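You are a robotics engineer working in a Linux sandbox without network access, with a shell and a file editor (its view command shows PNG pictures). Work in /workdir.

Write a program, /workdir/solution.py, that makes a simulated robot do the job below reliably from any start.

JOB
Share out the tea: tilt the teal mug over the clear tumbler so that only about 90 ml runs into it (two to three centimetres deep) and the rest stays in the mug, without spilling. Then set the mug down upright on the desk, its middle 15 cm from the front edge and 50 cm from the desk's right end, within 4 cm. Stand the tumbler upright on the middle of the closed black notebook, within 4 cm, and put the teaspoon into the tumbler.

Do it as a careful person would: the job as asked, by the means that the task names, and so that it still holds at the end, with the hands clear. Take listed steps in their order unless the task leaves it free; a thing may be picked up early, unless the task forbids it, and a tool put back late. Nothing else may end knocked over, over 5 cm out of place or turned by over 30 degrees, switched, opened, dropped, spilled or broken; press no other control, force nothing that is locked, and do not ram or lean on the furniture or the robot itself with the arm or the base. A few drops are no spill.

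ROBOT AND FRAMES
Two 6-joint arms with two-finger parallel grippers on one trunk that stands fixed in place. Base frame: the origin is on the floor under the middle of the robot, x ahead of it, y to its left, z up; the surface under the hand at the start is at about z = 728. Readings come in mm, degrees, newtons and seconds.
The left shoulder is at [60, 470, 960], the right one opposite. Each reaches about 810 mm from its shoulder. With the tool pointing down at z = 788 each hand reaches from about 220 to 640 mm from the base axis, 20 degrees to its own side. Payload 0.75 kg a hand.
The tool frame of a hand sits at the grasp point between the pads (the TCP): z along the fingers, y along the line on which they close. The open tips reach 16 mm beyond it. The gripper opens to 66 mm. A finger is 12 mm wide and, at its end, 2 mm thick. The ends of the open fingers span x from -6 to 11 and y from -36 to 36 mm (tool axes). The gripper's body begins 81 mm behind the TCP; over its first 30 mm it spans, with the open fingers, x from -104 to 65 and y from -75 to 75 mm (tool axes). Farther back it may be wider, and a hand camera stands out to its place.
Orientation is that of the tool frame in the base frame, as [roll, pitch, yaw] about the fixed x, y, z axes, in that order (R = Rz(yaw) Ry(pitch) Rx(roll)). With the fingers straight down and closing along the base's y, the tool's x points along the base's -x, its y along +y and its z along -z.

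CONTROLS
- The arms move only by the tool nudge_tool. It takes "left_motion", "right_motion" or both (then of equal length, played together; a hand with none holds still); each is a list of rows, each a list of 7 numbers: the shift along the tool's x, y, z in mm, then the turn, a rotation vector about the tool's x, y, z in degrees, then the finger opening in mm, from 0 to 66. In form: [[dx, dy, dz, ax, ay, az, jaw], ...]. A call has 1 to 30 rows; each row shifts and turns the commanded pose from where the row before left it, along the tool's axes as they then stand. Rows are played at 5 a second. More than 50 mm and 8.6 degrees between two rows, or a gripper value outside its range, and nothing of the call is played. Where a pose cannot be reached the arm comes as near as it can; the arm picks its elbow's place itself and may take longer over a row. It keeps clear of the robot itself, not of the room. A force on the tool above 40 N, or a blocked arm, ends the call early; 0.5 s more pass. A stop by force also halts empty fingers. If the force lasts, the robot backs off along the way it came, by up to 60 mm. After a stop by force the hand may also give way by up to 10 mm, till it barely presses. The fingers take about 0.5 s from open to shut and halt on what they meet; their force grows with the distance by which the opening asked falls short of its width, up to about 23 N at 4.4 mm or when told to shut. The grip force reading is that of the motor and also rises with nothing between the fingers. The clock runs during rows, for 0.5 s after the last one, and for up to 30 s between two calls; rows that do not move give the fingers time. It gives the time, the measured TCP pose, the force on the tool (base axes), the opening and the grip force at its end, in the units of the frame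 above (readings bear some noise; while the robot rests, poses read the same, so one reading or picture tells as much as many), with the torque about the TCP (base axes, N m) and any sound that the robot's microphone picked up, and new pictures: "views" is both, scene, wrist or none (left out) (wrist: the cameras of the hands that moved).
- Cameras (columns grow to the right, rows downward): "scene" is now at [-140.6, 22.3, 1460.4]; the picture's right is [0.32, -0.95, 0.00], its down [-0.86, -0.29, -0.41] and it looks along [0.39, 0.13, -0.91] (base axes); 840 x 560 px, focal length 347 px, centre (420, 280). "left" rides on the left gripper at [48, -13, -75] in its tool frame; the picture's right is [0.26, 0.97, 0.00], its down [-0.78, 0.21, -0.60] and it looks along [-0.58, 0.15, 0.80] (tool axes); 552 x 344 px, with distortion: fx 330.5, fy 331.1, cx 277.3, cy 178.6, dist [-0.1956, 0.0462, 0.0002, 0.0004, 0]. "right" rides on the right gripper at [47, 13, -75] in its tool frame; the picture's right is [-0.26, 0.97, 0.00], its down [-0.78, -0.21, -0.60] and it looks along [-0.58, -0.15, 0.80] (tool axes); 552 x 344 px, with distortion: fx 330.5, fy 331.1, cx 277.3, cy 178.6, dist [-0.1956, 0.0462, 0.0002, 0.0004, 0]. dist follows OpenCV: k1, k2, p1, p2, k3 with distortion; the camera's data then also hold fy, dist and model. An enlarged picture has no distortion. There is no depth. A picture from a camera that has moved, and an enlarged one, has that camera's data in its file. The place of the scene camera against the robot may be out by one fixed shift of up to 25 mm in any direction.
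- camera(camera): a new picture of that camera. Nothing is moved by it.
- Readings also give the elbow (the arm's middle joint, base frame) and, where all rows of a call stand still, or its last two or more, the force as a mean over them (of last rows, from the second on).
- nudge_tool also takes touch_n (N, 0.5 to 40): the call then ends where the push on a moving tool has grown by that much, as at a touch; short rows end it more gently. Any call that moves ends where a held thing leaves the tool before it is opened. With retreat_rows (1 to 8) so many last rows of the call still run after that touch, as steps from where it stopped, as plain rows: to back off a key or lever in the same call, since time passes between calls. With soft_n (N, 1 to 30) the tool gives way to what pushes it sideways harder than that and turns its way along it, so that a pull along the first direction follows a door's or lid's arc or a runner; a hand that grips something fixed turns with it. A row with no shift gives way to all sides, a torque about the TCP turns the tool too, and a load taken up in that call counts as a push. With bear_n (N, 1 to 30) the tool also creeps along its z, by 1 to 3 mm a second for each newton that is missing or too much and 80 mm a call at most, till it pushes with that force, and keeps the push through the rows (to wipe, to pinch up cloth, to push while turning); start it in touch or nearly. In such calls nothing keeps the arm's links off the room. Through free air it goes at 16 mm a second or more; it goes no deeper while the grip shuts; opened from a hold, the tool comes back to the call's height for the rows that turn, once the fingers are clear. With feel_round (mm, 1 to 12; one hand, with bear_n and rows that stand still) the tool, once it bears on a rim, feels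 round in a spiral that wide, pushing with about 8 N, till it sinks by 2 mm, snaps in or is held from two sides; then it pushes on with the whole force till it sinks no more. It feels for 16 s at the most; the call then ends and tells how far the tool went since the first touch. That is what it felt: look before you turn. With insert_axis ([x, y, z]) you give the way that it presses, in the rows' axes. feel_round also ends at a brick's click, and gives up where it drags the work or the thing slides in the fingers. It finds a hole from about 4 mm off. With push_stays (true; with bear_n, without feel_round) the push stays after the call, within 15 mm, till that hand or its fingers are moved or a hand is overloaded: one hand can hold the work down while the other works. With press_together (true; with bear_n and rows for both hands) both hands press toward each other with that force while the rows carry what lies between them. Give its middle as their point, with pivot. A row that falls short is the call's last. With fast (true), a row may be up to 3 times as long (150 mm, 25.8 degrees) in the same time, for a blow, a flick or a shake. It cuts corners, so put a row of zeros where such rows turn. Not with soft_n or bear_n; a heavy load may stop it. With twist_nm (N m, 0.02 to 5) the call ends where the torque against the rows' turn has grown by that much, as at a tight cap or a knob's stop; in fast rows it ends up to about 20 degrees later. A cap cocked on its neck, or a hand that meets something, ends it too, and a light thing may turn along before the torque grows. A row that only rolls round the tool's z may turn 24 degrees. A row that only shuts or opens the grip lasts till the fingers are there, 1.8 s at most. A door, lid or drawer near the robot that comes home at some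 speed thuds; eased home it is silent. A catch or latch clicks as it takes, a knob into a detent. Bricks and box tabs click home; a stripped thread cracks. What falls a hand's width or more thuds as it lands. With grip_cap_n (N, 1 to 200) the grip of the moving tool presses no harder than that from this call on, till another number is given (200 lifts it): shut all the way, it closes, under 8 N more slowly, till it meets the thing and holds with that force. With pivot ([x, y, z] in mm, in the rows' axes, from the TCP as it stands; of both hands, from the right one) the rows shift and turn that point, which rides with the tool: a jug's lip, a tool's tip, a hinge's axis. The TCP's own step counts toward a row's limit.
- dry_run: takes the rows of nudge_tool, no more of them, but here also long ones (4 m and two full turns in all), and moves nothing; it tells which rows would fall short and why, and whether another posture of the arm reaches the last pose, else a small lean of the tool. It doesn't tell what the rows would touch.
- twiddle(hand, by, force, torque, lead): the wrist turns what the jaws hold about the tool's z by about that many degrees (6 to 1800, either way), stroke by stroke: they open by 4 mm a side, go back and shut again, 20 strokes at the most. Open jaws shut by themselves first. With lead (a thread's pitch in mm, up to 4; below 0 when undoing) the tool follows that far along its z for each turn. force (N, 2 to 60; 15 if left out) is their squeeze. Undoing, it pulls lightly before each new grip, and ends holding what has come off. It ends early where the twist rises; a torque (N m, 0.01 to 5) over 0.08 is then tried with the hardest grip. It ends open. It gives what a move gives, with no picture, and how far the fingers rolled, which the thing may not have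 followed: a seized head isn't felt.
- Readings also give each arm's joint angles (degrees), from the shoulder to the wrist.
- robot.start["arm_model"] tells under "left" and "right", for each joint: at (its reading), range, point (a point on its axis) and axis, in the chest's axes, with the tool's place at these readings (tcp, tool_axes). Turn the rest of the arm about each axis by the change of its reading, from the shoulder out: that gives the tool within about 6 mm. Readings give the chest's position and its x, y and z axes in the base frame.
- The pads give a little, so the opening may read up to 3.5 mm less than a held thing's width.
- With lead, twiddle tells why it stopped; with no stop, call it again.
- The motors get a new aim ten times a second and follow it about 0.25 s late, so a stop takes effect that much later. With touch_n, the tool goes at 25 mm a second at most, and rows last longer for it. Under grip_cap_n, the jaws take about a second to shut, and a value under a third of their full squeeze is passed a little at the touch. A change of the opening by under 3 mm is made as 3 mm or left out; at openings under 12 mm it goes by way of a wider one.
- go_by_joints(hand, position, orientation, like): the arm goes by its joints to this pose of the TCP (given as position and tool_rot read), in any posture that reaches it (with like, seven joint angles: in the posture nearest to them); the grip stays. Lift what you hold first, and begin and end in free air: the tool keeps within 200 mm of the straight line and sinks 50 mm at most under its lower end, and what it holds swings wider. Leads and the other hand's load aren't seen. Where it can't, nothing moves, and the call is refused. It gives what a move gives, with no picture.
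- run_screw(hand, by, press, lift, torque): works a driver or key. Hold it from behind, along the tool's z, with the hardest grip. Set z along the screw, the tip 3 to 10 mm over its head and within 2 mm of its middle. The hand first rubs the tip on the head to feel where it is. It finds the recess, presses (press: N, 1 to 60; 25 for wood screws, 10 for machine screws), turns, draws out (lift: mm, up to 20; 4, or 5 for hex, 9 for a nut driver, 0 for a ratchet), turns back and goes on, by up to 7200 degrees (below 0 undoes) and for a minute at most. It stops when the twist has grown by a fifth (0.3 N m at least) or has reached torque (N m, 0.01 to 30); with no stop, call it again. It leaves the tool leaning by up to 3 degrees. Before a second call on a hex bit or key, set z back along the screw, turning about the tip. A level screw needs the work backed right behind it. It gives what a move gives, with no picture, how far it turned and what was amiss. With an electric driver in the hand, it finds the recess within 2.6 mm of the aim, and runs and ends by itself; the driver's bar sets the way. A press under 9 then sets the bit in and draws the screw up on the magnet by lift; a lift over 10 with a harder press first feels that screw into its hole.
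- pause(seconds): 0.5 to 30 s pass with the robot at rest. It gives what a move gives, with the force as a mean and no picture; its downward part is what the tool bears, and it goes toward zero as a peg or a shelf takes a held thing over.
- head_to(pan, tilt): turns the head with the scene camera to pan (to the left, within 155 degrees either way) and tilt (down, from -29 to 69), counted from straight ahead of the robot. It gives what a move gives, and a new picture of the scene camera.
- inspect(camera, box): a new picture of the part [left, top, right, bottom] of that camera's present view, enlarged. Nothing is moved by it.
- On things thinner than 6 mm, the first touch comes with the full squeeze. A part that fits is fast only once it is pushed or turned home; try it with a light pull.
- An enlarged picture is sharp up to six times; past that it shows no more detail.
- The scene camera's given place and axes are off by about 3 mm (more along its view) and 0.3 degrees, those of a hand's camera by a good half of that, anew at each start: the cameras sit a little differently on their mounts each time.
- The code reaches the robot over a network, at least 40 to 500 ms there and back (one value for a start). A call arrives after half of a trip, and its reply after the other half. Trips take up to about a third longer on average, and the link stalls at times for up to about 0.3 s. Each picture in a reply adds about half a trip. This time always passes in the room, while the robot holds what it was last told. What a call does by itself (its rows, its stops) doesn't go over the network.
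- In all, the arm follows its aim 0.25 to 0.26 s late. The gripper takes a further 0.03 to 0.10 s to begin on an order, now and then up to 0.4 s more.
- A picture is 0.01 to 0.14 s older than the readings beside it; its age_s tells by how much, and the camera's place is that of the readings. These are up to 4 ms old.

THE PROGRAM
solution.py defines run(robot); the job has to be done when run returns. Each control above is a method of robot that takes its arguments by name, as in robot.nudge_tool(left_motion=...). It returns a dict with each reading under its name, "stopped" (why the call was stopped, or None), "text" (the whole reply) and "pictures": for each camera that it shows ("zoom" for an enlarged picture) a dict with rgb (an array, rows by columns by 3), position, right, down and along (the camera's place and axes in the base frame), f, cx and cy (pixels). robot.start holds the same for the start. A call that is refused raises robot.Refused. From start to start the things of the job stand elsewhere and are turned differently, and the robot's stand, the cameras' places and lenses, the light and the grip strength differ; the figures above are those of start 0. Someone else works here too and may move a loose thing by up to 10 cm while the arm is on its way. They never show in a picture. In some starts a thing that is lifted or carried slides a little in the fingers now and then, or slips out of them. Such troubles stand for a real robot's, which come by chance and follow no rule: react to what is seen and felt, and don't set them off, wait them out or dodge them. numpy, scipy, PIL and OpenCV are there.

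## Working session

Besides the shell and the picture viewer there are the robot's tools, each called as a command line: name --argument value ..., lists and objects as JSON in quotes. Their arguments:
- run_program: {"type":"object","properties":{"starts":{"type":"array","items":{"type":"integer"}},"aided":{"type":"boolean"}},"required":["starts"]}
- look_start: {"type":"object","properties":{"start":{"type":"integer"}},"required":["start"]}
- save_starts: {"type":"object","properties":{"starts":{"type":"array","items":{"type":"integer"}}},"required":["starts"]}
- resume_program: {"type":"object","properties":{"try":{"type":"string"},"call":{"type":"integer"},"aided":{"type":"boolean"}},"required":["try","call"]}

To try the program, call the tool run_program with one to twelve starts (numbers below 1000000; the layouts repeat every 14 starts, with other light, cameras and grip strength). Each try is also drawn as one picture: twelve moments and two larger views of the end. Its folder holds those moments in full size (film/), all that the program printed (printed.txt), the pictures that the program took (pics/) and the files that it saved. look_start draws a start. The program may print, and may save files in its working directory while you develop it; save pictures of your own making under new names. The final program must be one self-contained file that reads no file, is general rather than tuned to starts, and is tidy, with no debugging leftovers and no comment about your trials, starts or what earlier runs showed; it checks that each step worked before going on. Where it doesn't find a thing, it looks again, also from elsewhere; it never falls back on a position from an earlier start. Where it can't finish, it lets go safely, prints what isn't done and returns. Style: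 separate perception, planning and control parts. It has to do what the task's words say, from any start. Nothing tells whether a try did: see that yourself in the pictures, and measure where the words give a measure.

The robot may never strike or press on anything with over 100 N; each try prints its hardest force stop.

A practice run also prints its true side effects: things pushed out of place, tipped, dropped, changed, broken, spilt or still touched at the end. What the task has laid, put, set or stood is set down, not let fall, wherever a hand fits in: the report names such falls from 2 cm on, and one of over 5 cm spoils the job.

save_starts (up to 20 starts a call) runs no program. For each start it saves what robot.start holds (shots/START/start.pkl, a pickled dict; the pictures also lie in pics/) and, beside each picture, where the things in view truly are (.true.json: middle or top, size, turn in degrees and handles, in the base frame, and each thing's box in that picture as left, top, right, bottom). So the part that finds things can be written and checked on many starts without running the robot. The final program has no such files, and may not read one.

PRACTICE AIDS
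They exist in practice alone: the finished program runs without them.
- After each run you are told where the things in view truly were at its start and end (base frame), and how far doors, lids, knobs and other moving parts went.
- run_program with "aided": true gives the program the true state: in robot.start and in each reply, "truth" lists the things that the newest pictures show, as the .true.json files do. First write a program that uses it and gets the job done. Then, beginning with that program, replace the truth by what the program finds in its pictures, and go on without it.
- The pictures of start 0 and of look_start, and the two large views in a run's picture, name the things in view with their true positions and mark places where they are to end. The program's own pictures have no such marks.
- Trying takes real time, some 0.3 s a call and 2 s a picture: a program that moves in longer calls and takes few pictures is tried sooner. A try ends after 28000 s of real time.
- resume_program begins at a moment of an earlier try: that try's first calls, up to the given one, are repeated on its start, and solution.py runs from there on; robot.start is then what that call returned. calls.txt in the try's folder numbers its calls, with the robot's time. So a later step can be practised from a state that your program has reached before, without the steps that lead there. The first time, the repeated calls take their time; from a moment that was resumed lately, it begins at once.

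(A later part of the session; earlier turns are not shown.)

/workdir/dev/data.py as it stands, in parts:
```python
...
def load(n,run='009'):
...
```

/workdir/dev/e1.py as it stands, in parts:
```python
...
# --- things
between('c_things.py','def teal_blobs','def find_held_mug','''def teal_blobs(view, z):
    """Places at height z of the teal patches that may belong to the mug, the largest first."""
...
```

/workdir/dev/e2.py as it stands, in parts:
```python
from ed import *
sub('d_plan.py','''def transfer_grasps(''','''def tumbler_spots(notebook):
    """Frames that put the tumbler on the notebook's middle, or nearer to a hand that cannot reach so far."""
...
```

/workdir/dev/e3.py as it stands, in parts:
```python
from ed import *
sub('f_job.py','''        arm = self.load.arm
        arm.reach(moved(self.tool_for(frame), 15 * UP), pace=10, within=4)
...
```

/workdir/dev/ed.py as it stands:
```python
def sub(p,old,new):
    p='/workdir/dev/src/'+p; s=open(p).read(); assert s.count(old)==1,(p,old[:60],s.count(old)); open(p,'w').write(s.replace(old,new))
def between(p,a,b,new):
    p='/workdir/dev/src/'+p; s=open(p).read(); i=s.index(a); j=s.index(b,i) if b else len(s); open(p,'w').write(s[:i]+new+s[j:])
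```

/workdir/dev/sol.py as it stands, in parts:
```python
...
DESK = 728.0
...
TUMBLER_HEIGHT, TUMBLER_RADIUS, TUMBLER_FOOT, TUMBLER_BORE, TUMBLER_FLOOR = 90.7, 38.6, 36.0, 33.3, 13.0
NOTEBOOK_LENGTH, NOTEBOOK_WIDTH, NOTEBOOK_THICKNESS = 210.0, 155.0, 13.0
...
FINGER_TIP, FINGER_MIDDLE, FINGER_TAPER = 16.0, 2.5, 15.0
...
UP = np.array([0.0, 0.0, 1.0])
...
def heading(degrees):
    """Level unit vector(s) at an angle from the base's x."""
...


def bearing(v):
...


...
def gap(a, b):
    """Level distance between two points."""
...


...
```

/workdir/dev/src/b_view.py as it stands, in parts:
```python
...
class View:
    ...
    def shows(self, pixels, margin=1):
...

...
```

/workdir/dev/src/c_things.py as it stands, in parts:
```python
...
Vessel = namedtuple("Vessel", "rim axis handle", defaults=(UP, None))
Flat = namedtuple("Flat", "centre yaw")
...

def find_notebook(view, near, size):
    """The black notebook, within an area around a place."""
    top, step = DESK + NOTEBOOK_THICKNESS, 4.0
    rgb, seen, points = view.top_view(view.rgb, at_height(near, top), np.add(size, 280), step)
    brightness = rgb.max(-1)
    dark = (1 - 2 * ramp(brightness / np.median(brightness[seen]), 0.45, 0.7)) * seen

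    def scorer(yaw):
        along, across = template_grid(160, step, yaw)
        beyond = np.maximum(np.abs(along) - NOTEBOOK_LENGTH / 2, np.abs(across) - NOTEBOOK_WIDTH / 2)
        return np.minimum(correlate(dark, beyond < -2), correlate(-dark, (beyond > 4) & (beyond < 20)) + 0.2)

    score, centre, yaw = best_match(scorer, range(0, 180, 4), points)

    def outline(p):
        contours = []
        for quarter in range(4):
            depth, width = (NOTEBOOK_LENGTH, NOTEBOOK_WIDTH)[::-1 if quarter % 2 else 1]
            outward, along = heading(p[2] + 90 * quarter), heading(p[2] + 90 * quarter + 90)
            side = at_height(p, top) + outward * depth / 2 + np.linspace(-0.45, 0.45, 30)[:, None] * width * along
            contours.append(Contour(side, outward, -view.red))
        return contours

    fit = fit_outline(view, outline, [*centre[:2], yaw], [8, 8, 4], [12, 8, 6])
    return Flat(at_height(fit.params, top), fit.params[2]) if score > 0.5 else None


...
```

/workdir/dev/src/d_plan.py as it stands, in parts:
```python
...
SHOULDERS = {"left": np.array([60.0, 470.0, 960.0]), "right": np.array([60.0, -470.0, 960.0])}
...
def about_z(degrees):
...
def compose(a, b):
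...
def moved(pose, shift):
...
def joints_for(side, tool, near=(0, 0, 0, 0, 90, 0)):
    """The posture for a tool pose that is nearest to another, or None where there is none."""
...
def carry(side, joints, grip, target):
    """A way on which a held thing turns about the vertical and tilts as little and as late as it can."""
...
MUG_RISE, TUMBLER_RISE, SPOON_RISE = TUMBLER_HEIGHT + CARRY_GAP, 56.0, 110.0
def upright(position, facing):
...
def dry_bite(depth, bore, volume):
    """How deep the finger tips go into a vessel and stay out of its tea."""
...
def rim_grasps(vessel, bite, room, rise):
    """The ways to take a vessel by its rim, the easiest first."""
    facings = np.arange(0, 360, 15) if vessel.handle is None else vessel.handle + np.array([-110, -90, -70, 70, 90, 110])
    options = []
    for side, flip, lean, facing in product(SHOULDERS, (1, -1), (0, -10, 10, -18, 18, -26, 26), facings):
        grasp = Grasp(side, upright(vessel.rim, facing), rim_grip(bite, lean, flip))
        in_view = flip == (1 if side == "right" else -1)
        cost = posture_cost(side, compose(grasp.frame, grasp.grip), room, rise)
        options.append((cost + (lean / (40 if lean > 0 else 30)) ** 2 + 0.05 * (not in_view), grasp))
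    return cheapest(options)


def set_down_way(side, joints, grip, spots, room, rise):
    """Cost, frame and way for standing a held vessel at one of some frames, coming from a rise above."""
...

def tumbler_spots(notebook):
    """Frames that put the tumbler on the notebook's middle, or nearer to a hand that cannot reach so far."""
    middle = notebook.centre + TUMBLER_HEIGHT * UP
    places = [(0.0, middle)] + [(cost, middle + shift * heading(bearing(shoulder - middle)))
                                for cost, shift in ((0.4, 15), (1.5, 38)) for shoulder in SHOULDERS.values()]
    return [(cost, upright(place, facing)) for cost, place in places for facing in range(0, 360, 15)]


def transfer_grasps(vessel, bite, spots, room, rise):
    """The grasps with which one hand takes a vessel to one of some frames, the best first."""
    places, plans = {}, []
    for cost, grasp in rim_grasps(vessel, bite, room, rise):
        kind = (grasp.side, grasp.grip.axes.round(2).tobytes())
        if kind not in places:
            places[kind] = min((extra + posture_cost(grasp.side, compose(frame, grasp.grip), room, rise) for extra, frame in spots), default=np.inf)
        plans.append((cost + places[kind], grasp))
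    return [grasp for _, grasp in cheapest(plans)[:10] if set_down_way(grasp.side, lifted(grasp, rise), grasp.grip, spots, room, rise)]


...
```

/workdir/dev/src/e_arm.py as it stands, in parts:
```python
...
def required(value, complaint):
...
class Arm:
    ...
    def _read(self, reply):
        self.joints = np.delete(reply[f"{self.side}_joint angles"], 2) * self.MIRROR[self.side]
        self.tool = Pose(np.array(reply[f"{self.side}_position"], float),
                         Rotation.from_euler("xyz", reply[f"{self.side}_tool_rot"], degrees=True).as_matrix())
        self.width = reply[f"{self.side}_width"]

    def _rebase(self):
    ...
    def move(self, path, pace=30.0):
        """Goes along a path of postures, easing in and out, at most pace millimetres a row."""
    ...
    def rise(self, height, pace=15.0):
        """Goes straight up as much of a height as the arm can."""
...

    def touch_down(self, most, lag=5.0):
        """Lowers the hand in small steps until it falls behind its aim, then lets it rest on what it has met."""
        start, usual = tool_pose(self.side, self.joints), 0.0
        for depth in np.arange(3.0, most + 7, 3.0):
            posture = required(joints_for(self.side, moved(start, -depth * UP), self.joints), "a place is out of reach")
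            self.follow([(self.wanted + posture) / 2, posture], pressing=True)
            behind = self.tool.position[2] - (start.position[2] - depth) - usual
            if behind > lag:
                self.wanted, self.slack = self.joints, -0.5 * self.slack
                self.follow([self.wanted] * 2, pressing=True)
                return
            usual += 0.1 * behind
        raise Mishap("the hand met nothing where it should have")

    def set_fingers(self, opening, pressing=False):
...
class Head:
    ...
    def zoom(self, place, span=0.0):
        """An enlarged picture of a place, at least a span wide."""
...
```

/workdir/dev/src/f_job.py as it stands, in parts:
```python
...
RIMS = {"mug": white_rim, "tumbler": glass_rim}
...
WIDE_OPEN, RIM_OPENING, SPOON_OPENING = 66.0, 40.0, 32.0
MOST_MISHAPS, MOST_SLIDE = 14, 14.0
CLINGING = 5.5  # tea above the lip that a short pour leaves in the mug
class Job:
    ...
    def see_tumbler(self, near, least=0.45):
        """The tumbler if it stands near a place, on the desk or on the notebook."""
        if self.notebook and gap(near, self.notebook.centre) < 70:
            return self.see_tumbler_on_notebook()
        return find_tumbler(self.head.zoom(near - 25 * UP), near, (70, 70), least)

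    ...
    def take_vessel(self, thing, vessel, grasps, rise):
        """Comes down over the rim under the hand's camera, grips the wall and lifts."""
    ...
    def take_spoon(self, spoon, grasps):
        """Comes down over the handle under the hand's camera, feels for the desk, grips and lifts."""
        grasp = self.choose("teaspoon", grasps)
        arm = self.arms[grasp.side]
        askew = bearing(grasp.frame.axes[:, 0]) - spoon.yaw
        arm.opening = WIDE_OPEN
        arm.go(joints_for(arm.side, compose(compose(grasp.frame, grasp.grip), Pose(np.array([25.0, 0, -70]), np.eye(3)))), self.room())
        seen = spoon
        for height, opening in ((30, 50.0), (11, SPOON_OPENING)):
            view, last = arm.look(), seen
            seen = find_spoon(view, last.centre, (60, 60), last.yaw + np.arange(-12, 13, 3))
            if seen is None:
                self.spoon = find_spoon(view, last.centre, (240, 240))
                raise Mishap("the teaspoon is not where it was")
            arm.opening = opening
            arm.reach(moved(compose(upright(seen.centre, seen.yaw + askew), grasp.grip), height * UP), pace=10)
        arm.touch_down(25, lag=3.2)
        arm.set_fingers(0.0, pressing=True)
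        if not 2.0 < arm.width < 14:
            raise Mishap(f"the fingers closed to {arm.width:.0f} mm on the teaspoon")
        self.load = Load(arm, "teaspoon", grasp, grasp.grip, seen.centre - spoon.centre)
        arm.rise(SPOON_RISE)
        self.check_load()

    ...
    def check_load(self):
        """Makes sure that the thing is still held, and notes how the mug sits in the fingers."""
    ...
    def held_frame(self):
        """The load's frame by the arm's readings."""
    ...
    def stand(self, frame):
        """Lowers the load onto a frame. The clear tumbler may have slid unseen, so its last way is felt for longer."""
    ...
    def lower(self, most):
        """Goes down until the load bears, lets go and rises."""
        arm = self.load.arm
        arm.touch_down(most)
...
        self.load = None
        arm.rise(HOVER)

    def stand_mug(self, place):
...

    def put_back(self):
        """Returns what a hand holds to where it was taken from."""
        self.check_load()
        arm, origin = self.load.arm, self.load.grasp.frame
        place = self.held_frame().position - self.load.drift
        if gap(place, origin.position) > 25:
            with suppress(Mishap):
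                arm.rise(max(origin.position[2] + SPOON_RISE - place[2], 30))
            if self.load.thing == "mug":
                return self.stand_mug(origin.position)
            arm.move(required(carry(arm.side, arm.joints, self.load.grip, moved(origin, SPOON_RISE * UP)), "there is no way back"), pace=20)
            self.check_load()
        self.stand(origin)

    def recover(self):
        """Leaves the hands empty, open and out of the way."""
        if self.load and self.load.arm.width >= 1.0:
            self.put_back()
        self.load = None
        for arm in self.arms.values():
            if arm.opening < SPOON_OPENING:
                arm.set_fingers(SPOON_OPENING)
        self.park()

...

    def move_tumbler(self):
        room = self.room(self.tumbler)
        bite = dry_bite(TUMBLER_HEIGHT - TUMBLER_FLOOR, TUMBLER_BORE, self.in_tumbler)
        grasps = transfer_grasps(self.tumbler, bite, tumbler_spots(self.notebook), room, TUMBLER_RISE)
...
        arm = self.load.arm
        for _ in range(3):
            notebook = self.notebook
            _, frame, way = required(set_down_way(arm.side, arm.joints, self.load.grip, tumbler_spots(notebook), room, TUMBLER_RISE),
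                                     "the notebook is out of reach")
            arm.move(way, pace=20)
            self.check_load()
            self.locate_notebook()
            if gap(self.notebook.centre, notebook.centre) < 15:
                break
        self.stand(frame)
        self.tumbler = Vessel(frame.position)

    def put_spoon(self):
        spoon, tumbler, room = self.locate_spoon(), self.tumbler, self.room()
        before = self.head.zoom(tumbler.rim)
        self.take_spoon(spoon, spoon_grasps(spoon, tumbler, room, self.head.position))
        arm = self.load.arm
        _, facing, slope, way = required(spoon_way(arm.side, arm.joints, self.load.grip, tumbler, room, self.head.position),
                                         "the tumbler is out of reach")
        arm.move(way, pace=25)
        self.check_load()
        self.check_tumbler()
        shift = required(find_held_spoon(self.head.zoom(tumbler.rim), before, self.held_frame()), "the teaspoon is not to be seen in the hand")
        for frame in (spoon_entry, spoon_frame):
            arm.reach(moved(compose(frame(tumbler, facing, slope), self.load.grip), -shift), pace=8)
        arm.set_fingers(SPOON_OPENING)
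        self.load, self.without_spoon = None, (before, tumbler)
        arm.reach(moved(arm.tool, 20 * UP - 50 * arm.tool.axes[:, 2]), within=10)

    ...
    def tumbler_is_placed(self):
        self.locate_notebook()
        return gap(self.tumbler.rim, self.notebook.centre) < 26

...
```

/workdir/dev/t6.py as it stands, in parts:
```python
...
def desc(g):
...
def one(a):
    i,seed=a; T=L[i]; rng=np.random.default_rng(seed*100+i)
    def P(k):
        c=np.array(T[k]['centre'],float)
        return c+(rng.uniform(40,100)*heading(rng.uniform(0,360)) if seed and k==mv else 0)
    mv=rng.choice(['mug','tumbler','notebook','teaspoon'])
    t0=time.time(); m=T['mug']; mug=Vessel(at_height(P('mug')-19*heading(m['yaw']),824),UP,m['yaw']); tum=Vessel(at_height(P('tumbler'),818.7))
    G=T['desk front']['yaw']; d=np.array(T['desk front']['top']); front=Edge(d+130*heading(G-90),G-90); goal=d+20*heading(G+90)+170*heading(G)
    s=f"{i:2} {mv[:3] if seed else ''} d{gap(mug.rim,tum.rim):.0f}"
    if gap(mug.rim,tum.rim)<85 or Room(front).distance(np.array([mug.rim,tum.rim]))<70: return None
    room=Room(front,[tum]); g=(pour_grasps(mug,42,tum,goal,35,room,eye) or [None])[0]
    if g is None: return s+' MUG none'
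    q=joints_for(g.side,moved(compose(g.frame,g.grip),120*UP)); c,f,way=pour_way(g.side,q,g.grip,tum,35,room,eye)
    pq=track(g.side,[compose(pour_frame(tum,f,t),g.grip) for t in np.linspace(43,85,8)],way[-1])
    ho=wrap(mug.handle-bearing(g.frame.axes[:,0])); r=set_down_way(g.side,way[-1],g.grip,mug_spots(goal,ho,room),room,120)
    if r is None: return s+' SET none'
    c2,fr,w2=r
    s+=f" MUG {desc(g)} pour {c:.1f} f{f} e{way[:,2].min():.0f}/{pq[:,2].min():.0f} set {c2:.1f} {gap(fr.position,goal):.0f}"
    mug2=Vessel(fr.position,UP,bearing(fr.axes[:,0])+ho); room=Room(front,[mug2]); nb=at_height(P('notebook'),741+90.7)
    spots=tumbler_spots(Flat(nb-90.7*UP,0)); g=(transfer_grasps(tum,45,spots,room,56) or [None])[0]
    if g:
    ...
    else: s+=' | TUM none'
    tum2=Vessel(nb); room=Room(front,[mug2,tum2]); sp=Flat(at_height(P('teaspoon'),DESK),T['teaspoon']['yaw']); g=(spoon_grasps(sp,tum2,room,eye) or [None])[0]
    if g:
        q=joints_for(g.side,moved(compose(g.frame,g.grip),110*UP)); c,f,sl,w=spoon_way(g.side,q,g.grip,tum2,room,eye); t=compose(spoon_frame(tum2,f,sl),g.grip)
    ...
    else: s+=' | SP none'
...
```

View /tmp/a.png

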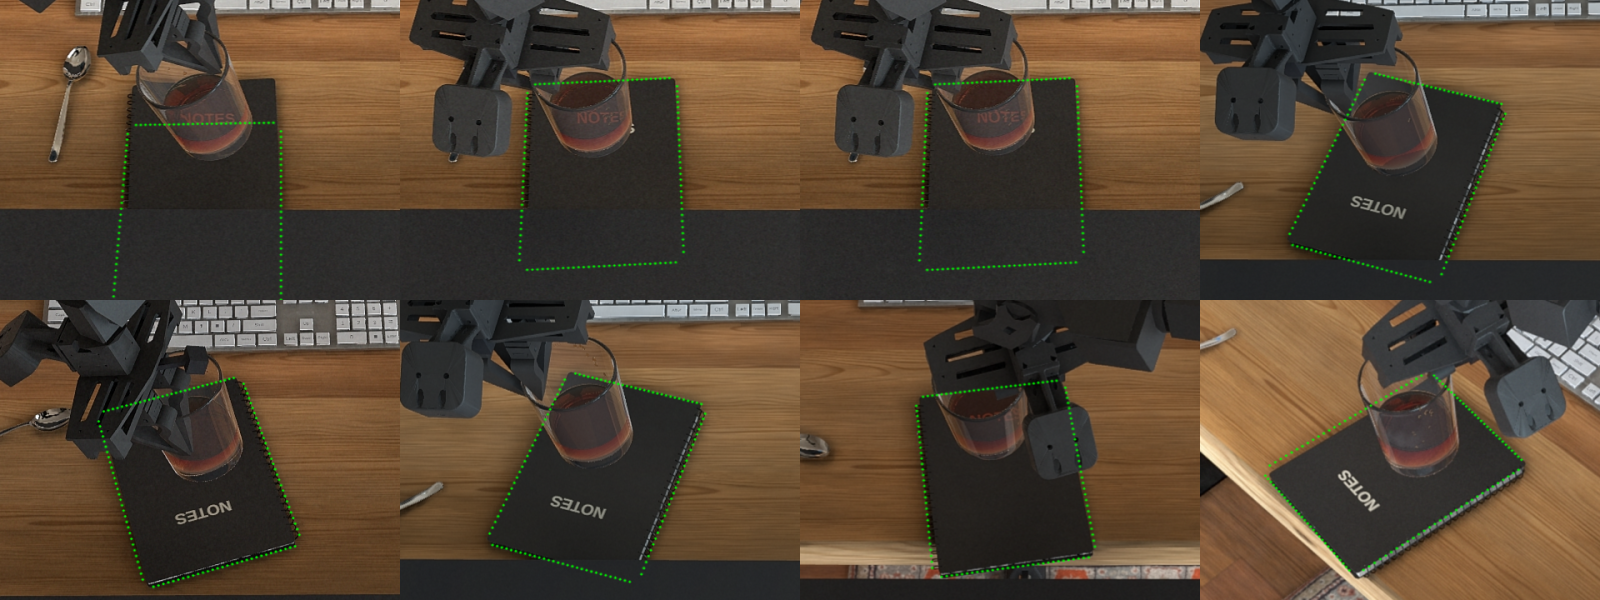

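```bash
cd /workdir/dev; python - <<'E'
from ed import *
sub('c_things.py','''def find_notebook(view, near, size):
    """The black notebook, within an area around a place."""''','''def find_notebook(view, near, size, least=0.42):
    """The black notebook, within an area around a place, if at least this share of it shows."""''')
sub('c_things.py','fit.params[2]) if score > 0.5 else None','fit.params[2]) if score > least else None')
sub('d_plan.py','''    """The ways to take a vessel by its rim, the easiest first."""''','''    """The ways to take a vessel by its rim, the easiest first. Fingers that lean more than they taper twist it askew."""''')
sub('d_plan.py','(0, -10, 10, -18, 18, -26, 26)','(0, -12, 12, -24, 24)')
sub('d_plan.py','''        options.append((cost + (lean / (40 if lean > 0 else 30)) ** 2 + 0.05 * (not in_view), grasp))''','''        cost += (lean / (48 if lean > 0 else 36)) ** 2 + 2.5 * (abs(lean) > FINGER_TAPER) + 0.05 * (not in_view)
        options.append((cost, grasp))''')
between('d_plan.py','def tumbler_spots','def transfer_grasps','''def any_facing(places):
    return [(cost, upright(place, facing)) for cost, place in places for facing in range(0, 360, 15)]


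def relay_place(notebook, front):
    """Where the tumbler stands firm within reach of both hands: well on the notebook, or well off it on the desk."""
    places = np.array([*product(range(250, 460, 10), range(-120, 121, 10), [DESK])])
    along, across, _ = np.abs((places - notebook.centre) @ about_z(notebook.yaw)).T
    beside = np.maximum(along - NOTEBOOK_LENGTH / 2, across - NOTEBOOK_WIDTH / 2)
    inland = (front.point - places) @ heading(front.outward)
    margin = np.maximum(-beside - 4, np.minimum(beside, inland) - 20) - TUMBLER_FOOT
    reach = np.max([np.linalg.norm((places - shoulder)[:, :2], axis=1) for shoulder in SHOULDERS.values()], 0)
    best = np.where(margin > 0, reach - 2 * np.minimum(margin, 12), np.inf).argmin()
    return places[best] + (TUMBLER_HEIGHT + NOTEBOOK_THICKNESS * (beside[best] < 0)) * UP


def tumbler_spots(tumbler, notebook, front):
    """Frames that put the tumbler on the notebook's middle or, if one hand cannot, where the other takes it on."""
    middle, relay = notebook.centre + TUMBLER_HEIGHT * UP, relay_place(notebook, front)
    places = [(0.0, middle), *((0.4, middle + 12 * heading(bearing(shoulder - middle))) for shoulder in SHOULDERS.values())]
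    return any_facing(places + [(1.0, relay)] * (gap(relay, tumbler.rim) > 40))


''')
sub('e_arm.py','''        self.width = reply[f"{self.side}_width"]
''','''        self.width, self.support = reply[f"{self.side}_width"], reply[f"{self.side}_force"][2]
''')
between('e_arm.py','    def touch_down','        start, usual','''    def touch_down(self, most, support):
        """Lowers the hand in small steps until it falls behind its aim and is borne by this force, then lets it rest."""
''')
sub('e_arm.py','if behind > lag:','if behind > 3.2 and self.support > support:')
sub('f_job.py','arm.touch_down(25, lag=3.2)','arm.touch_down(25, EMPTY_TOUCH)')
sub('f_job.py','''        arm.touch_down(most)
        arm.set_fingers(RIM_OPENING if self.load.thing in RIMS else SPOON_OPENING)
''','''        touch, opening = (LADEN_TOUCH, RIM_OPENING) if self.load.thing in RIMS else (EMPTY_TOUCH, SPOON_OPENING)
        arm.touch_down(most, touch)
        arm.set_fingers(opening)
''')
sub('f_job.py','MOST_MISHAPS, MOST_SLIDE','''EMPTY_TOUCH, LADEN_TOUCH = 10.0, 6.5  # upward forces beyond what friction gives a sinking hand, in newtons
CARRY_HEIGHTS = {"mug": 230.0, "tumbler": 160.0, "teaspoon": 200.0}
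MOST_MISHAPS, MOST_SLIDE''')
sub('f_job.py','gap(near, self.notebook.centre) < 70','gap(near, self.notebook.centre) < 100')
between('f_job.py','    def put_back','    def recover','''    def carry_tumbler(self, spots):
        """Brings the tumbler above the best of some frames, and gives that frame."""
        arm, room = self.load.arm, self.room(self.tumbler)
        _, frame, way = required(set_down_way(arm.side, arm.joints, self.load.grip, spots, room, TUMBLER_RISE), "the tumbler's place is out of reach")
        arm.move(way, pace=20)
        self.check_load()
        return frame

    def put_back(self):
        """Returns what a hand holds to where it was taken from."""
        self.check_load()
        arm, thing, origin = self.load.arm, self.load.thing, self.load.grasp.frame
        place = self.held_frame().position - self.load.drift
        if gap(place, origin.position) < 25:
            return self.stand(origin)
        with suppress(Mishap):
            arm.rise(max(DESK + CARRY_HEIGHTS[thing] - place[2], 1))
        if thing == "mug":
            self.stand_mug(origin.position)
        elif thing == "tumbler":
            self.stand(self.carry_tumbler(any_facing([(0.0, origin.position)])))
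        else:
            arm.move(required(carry(arm.side, arm.joints, self.load.grip, moved(origin, SPOON_RISE * UP)), "there is no way back"), pace=20)
            self.check_load()
            self.stand(origin)

''')
between('f_job.py','    def move_tumbler','    def put_spoon','''    def move_tumbler(self):
        """Stands the tumbler on the notebook, following that if it is moved, or on the way there."""
        bite = dry_bite(TUMBLER_HEIGHT - TUMBLER_FLOOR, TUMBLER_BORE, self.in_tumbler)
        spots = tumbler_spots(self.tumbler, self.notebook, self.front)
        grasps = transfer_grasps(self.tumbler, bite, spots, self.room(self.tumbler), TUMBLER_RISE)
        self.take_vessel("tumbler", self.tumbler, grasps, TUMBLER_RISE + NOTEBOOK_THICKNESS)
        for _ in range(3):
            last = self.notebook
            frame = self.carry_tumbler(tumbler_spots(self.tumbler, last, self.front))
            self.notebook = find_notebook(self.head.zoom(last.centre, 700), last.centre, (240, 240), least=0.52) or last
            if gap(self.notebook.centre, last.centre) < 15:
                break
        self.stand(frame)
        self.tumbler = Vessel(frame.position)

''')
sub('f_job.py','self.notebook.centre) < 26','self.notebook.centre) < 27')
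s=open('t6.py').read()
a=s.index("    spots=tumbler_spots"); b=s.index("    tum2=Vessel(nb)")
s=s[:a]+'''    for leg in range(3):
        spots=tumbler_spots(tum,Flat(nb-90.7*UP,T['notebook']['yaw']+90),front); g=(transfer_grasps(tum,45,spots,room,56) or [None])[0]
        if not g: s+=' | TUM none'; break
        q=joints_for(g.side,moved(compose(g.frame,g.grip),66*UP)); r=set_down_way(g.side,q,g.grip,spots,room,56)
        if not r: s+=' | TUM noway'; break
        c,fr,w=r; s+=f" | TUM {desc(g)} {c:.1f} e{w[:,2].min():.0f} off{gap(fr.position,nb):.0f}{'' if fr.position[2]>825 else 'D'}"
        tum=Vessel(fr.position)
        if gap(fr.position,nb)<26: break
'''+s[b:]
open('t6.py','w').write(s)
E
python build.py; time python t6.py 0 | cut -c1-230
```

```text
1643 lines
 0  d155 MUG r f 157 l-12 e110 pour 0.7 f90 e91/102 set 0.0 10 | TUM r f  90 l-12 e 94 1.2 e68 off57 | TUM l f  75 l  0 e 74 0.0 e70 off0 | SP l f-180 l 10 e117 in 0.0 f45 s76 e57 clr47 3s
 1  d184 MUG r f -30 l-12 e110 pour 0.6 f90 e79/79 set 0.0 10 | TUM r f  45 l-12 e 76 0.4 e53 off0 | SP l f-111 l 10 e115 in 0.0 f45 s76 e64 clr47 3s
 2  d192 MUG r f   2 l-12 e120 pour 0.6 f100 e73/73 set 0.0 10 | TUM l f 105 l  0 e 69 0.0 e66 off0 | SP l f 103 l  0 e117 in 0.0 f45 s76 e81 clr39 3s
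 3  d142 MUG r f 106 l 12 e 94 pour 0.9 f100 e59/59 set 0.0 10 | TUM r f -90 l-12 e 70 1.1 e67 off156D | TUM l f  60 l  0 e 71 0.0 e68 off0 | SP l f -56 l 10 e116 in 0.0 f45 s76 e73 clr47 3s
 4  d136 MUG r f 175 l-12 e112 pour 0.7 f90 e89/101 set 0.0 10 | TUM r f   0 l  0 e102 1.0 e84 off203D | TUM l f 105 l  0 e 66 0.0 e63 off0 | SP l f -27 l-10 e137 in 0.1 f45 s68 e77 clr29 3s
 5  d174 MUG r f -24 l-12 e 96 pour 0.6 f90 e82/83 set 0.0 10 | TUM r f   0 l-12 e 73 1.2 e64 off62 | TUM l f   0 l  0 e 80 0.0 e76 off0 | SP l f -66 l-10 e138 in 0.1 f45 s68 e78 clr29 4s
 6  d152 MUG r f  93 l-12 e 98 pour 0.6 f100 e67/67 set 0.0 10 | TUM l f  90 l-12 e 70 0.0 e67 off0 | SP l f-107 l 10 e137 in 0.0 f45 s76 e69 clr47 3s
 7  d228 MUG r f  53 l-12 e114 pour 0.6 f90 e66/66 set 0.0 10 | TUM l f  75 l-12 e 66 0.1 e63 off0 | SP l f  -7 l  0 e127 in 0.0 f30 s76 e95 clr39 3s
 8  d124 MUG r f-118 l-12 e 99 pour 0.7 f90 e75/99 set 0.0 10 | TUM r f  15 l-12 e103 1.2 e61 off54 | TUM l f  75 l  0 e 72 0.0 e68 off0 | SP l f  68 l 10 e111 in 0.0 f60 s76 e71 clr47 3s
 9  d164 MUG r f 111 l-12 e113 pour 0.5 f80 e76/76 set 0.1 10 | TUM r f   0 l  0 e 75 1.1 e67 off148D | TUM l f  75 l-12 e 71 0.4 e55 off0 | SP l f 135 l-20 e 46 in 0.5 f90 s60 e43 clr17 3s
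10  d191 MUG r f  29 l-12 e105 pour 0.6 f100 e79/79 set 0.0 10 | TUM l f 165 l-12 e 60 0.0 e56 off0 | SP l f -72 l 10 e122 in 0.0 f45 s76 e72 clr47 3s
11  d175 MUG r f  -8 l-12 e123 pour 0.6 f100 e71/71 set 0.0 10 | TUM l f  90 l  0 e 71 0.0 e67 off0 | SP l f  77 l 10 e127 in 0.0 f45 s76 e76 clr47 3s
12  d199 MUG r f  -9 l 12 e101 pour 1.0 f110 e59/59 set 0.0 10 | TUM l f  90 l  0 e 71 0.0 e68 off0 | SP l f 129 l 20 e128 in 0.0 f30 s76 e92 clr57 3s
13  d133 MUG r f -29 l-12 e110 pour 0.6 f100 e77/77 set 0.0 10 | TUM l f 165 l-12 e 67 0.0 e64 off0 | SP l f-136 l 10 e120 in 0.0 f45 s76 e64 clr47 3s
real	0m22.529s
user	0m43.100s
sys	0m0.071s
```

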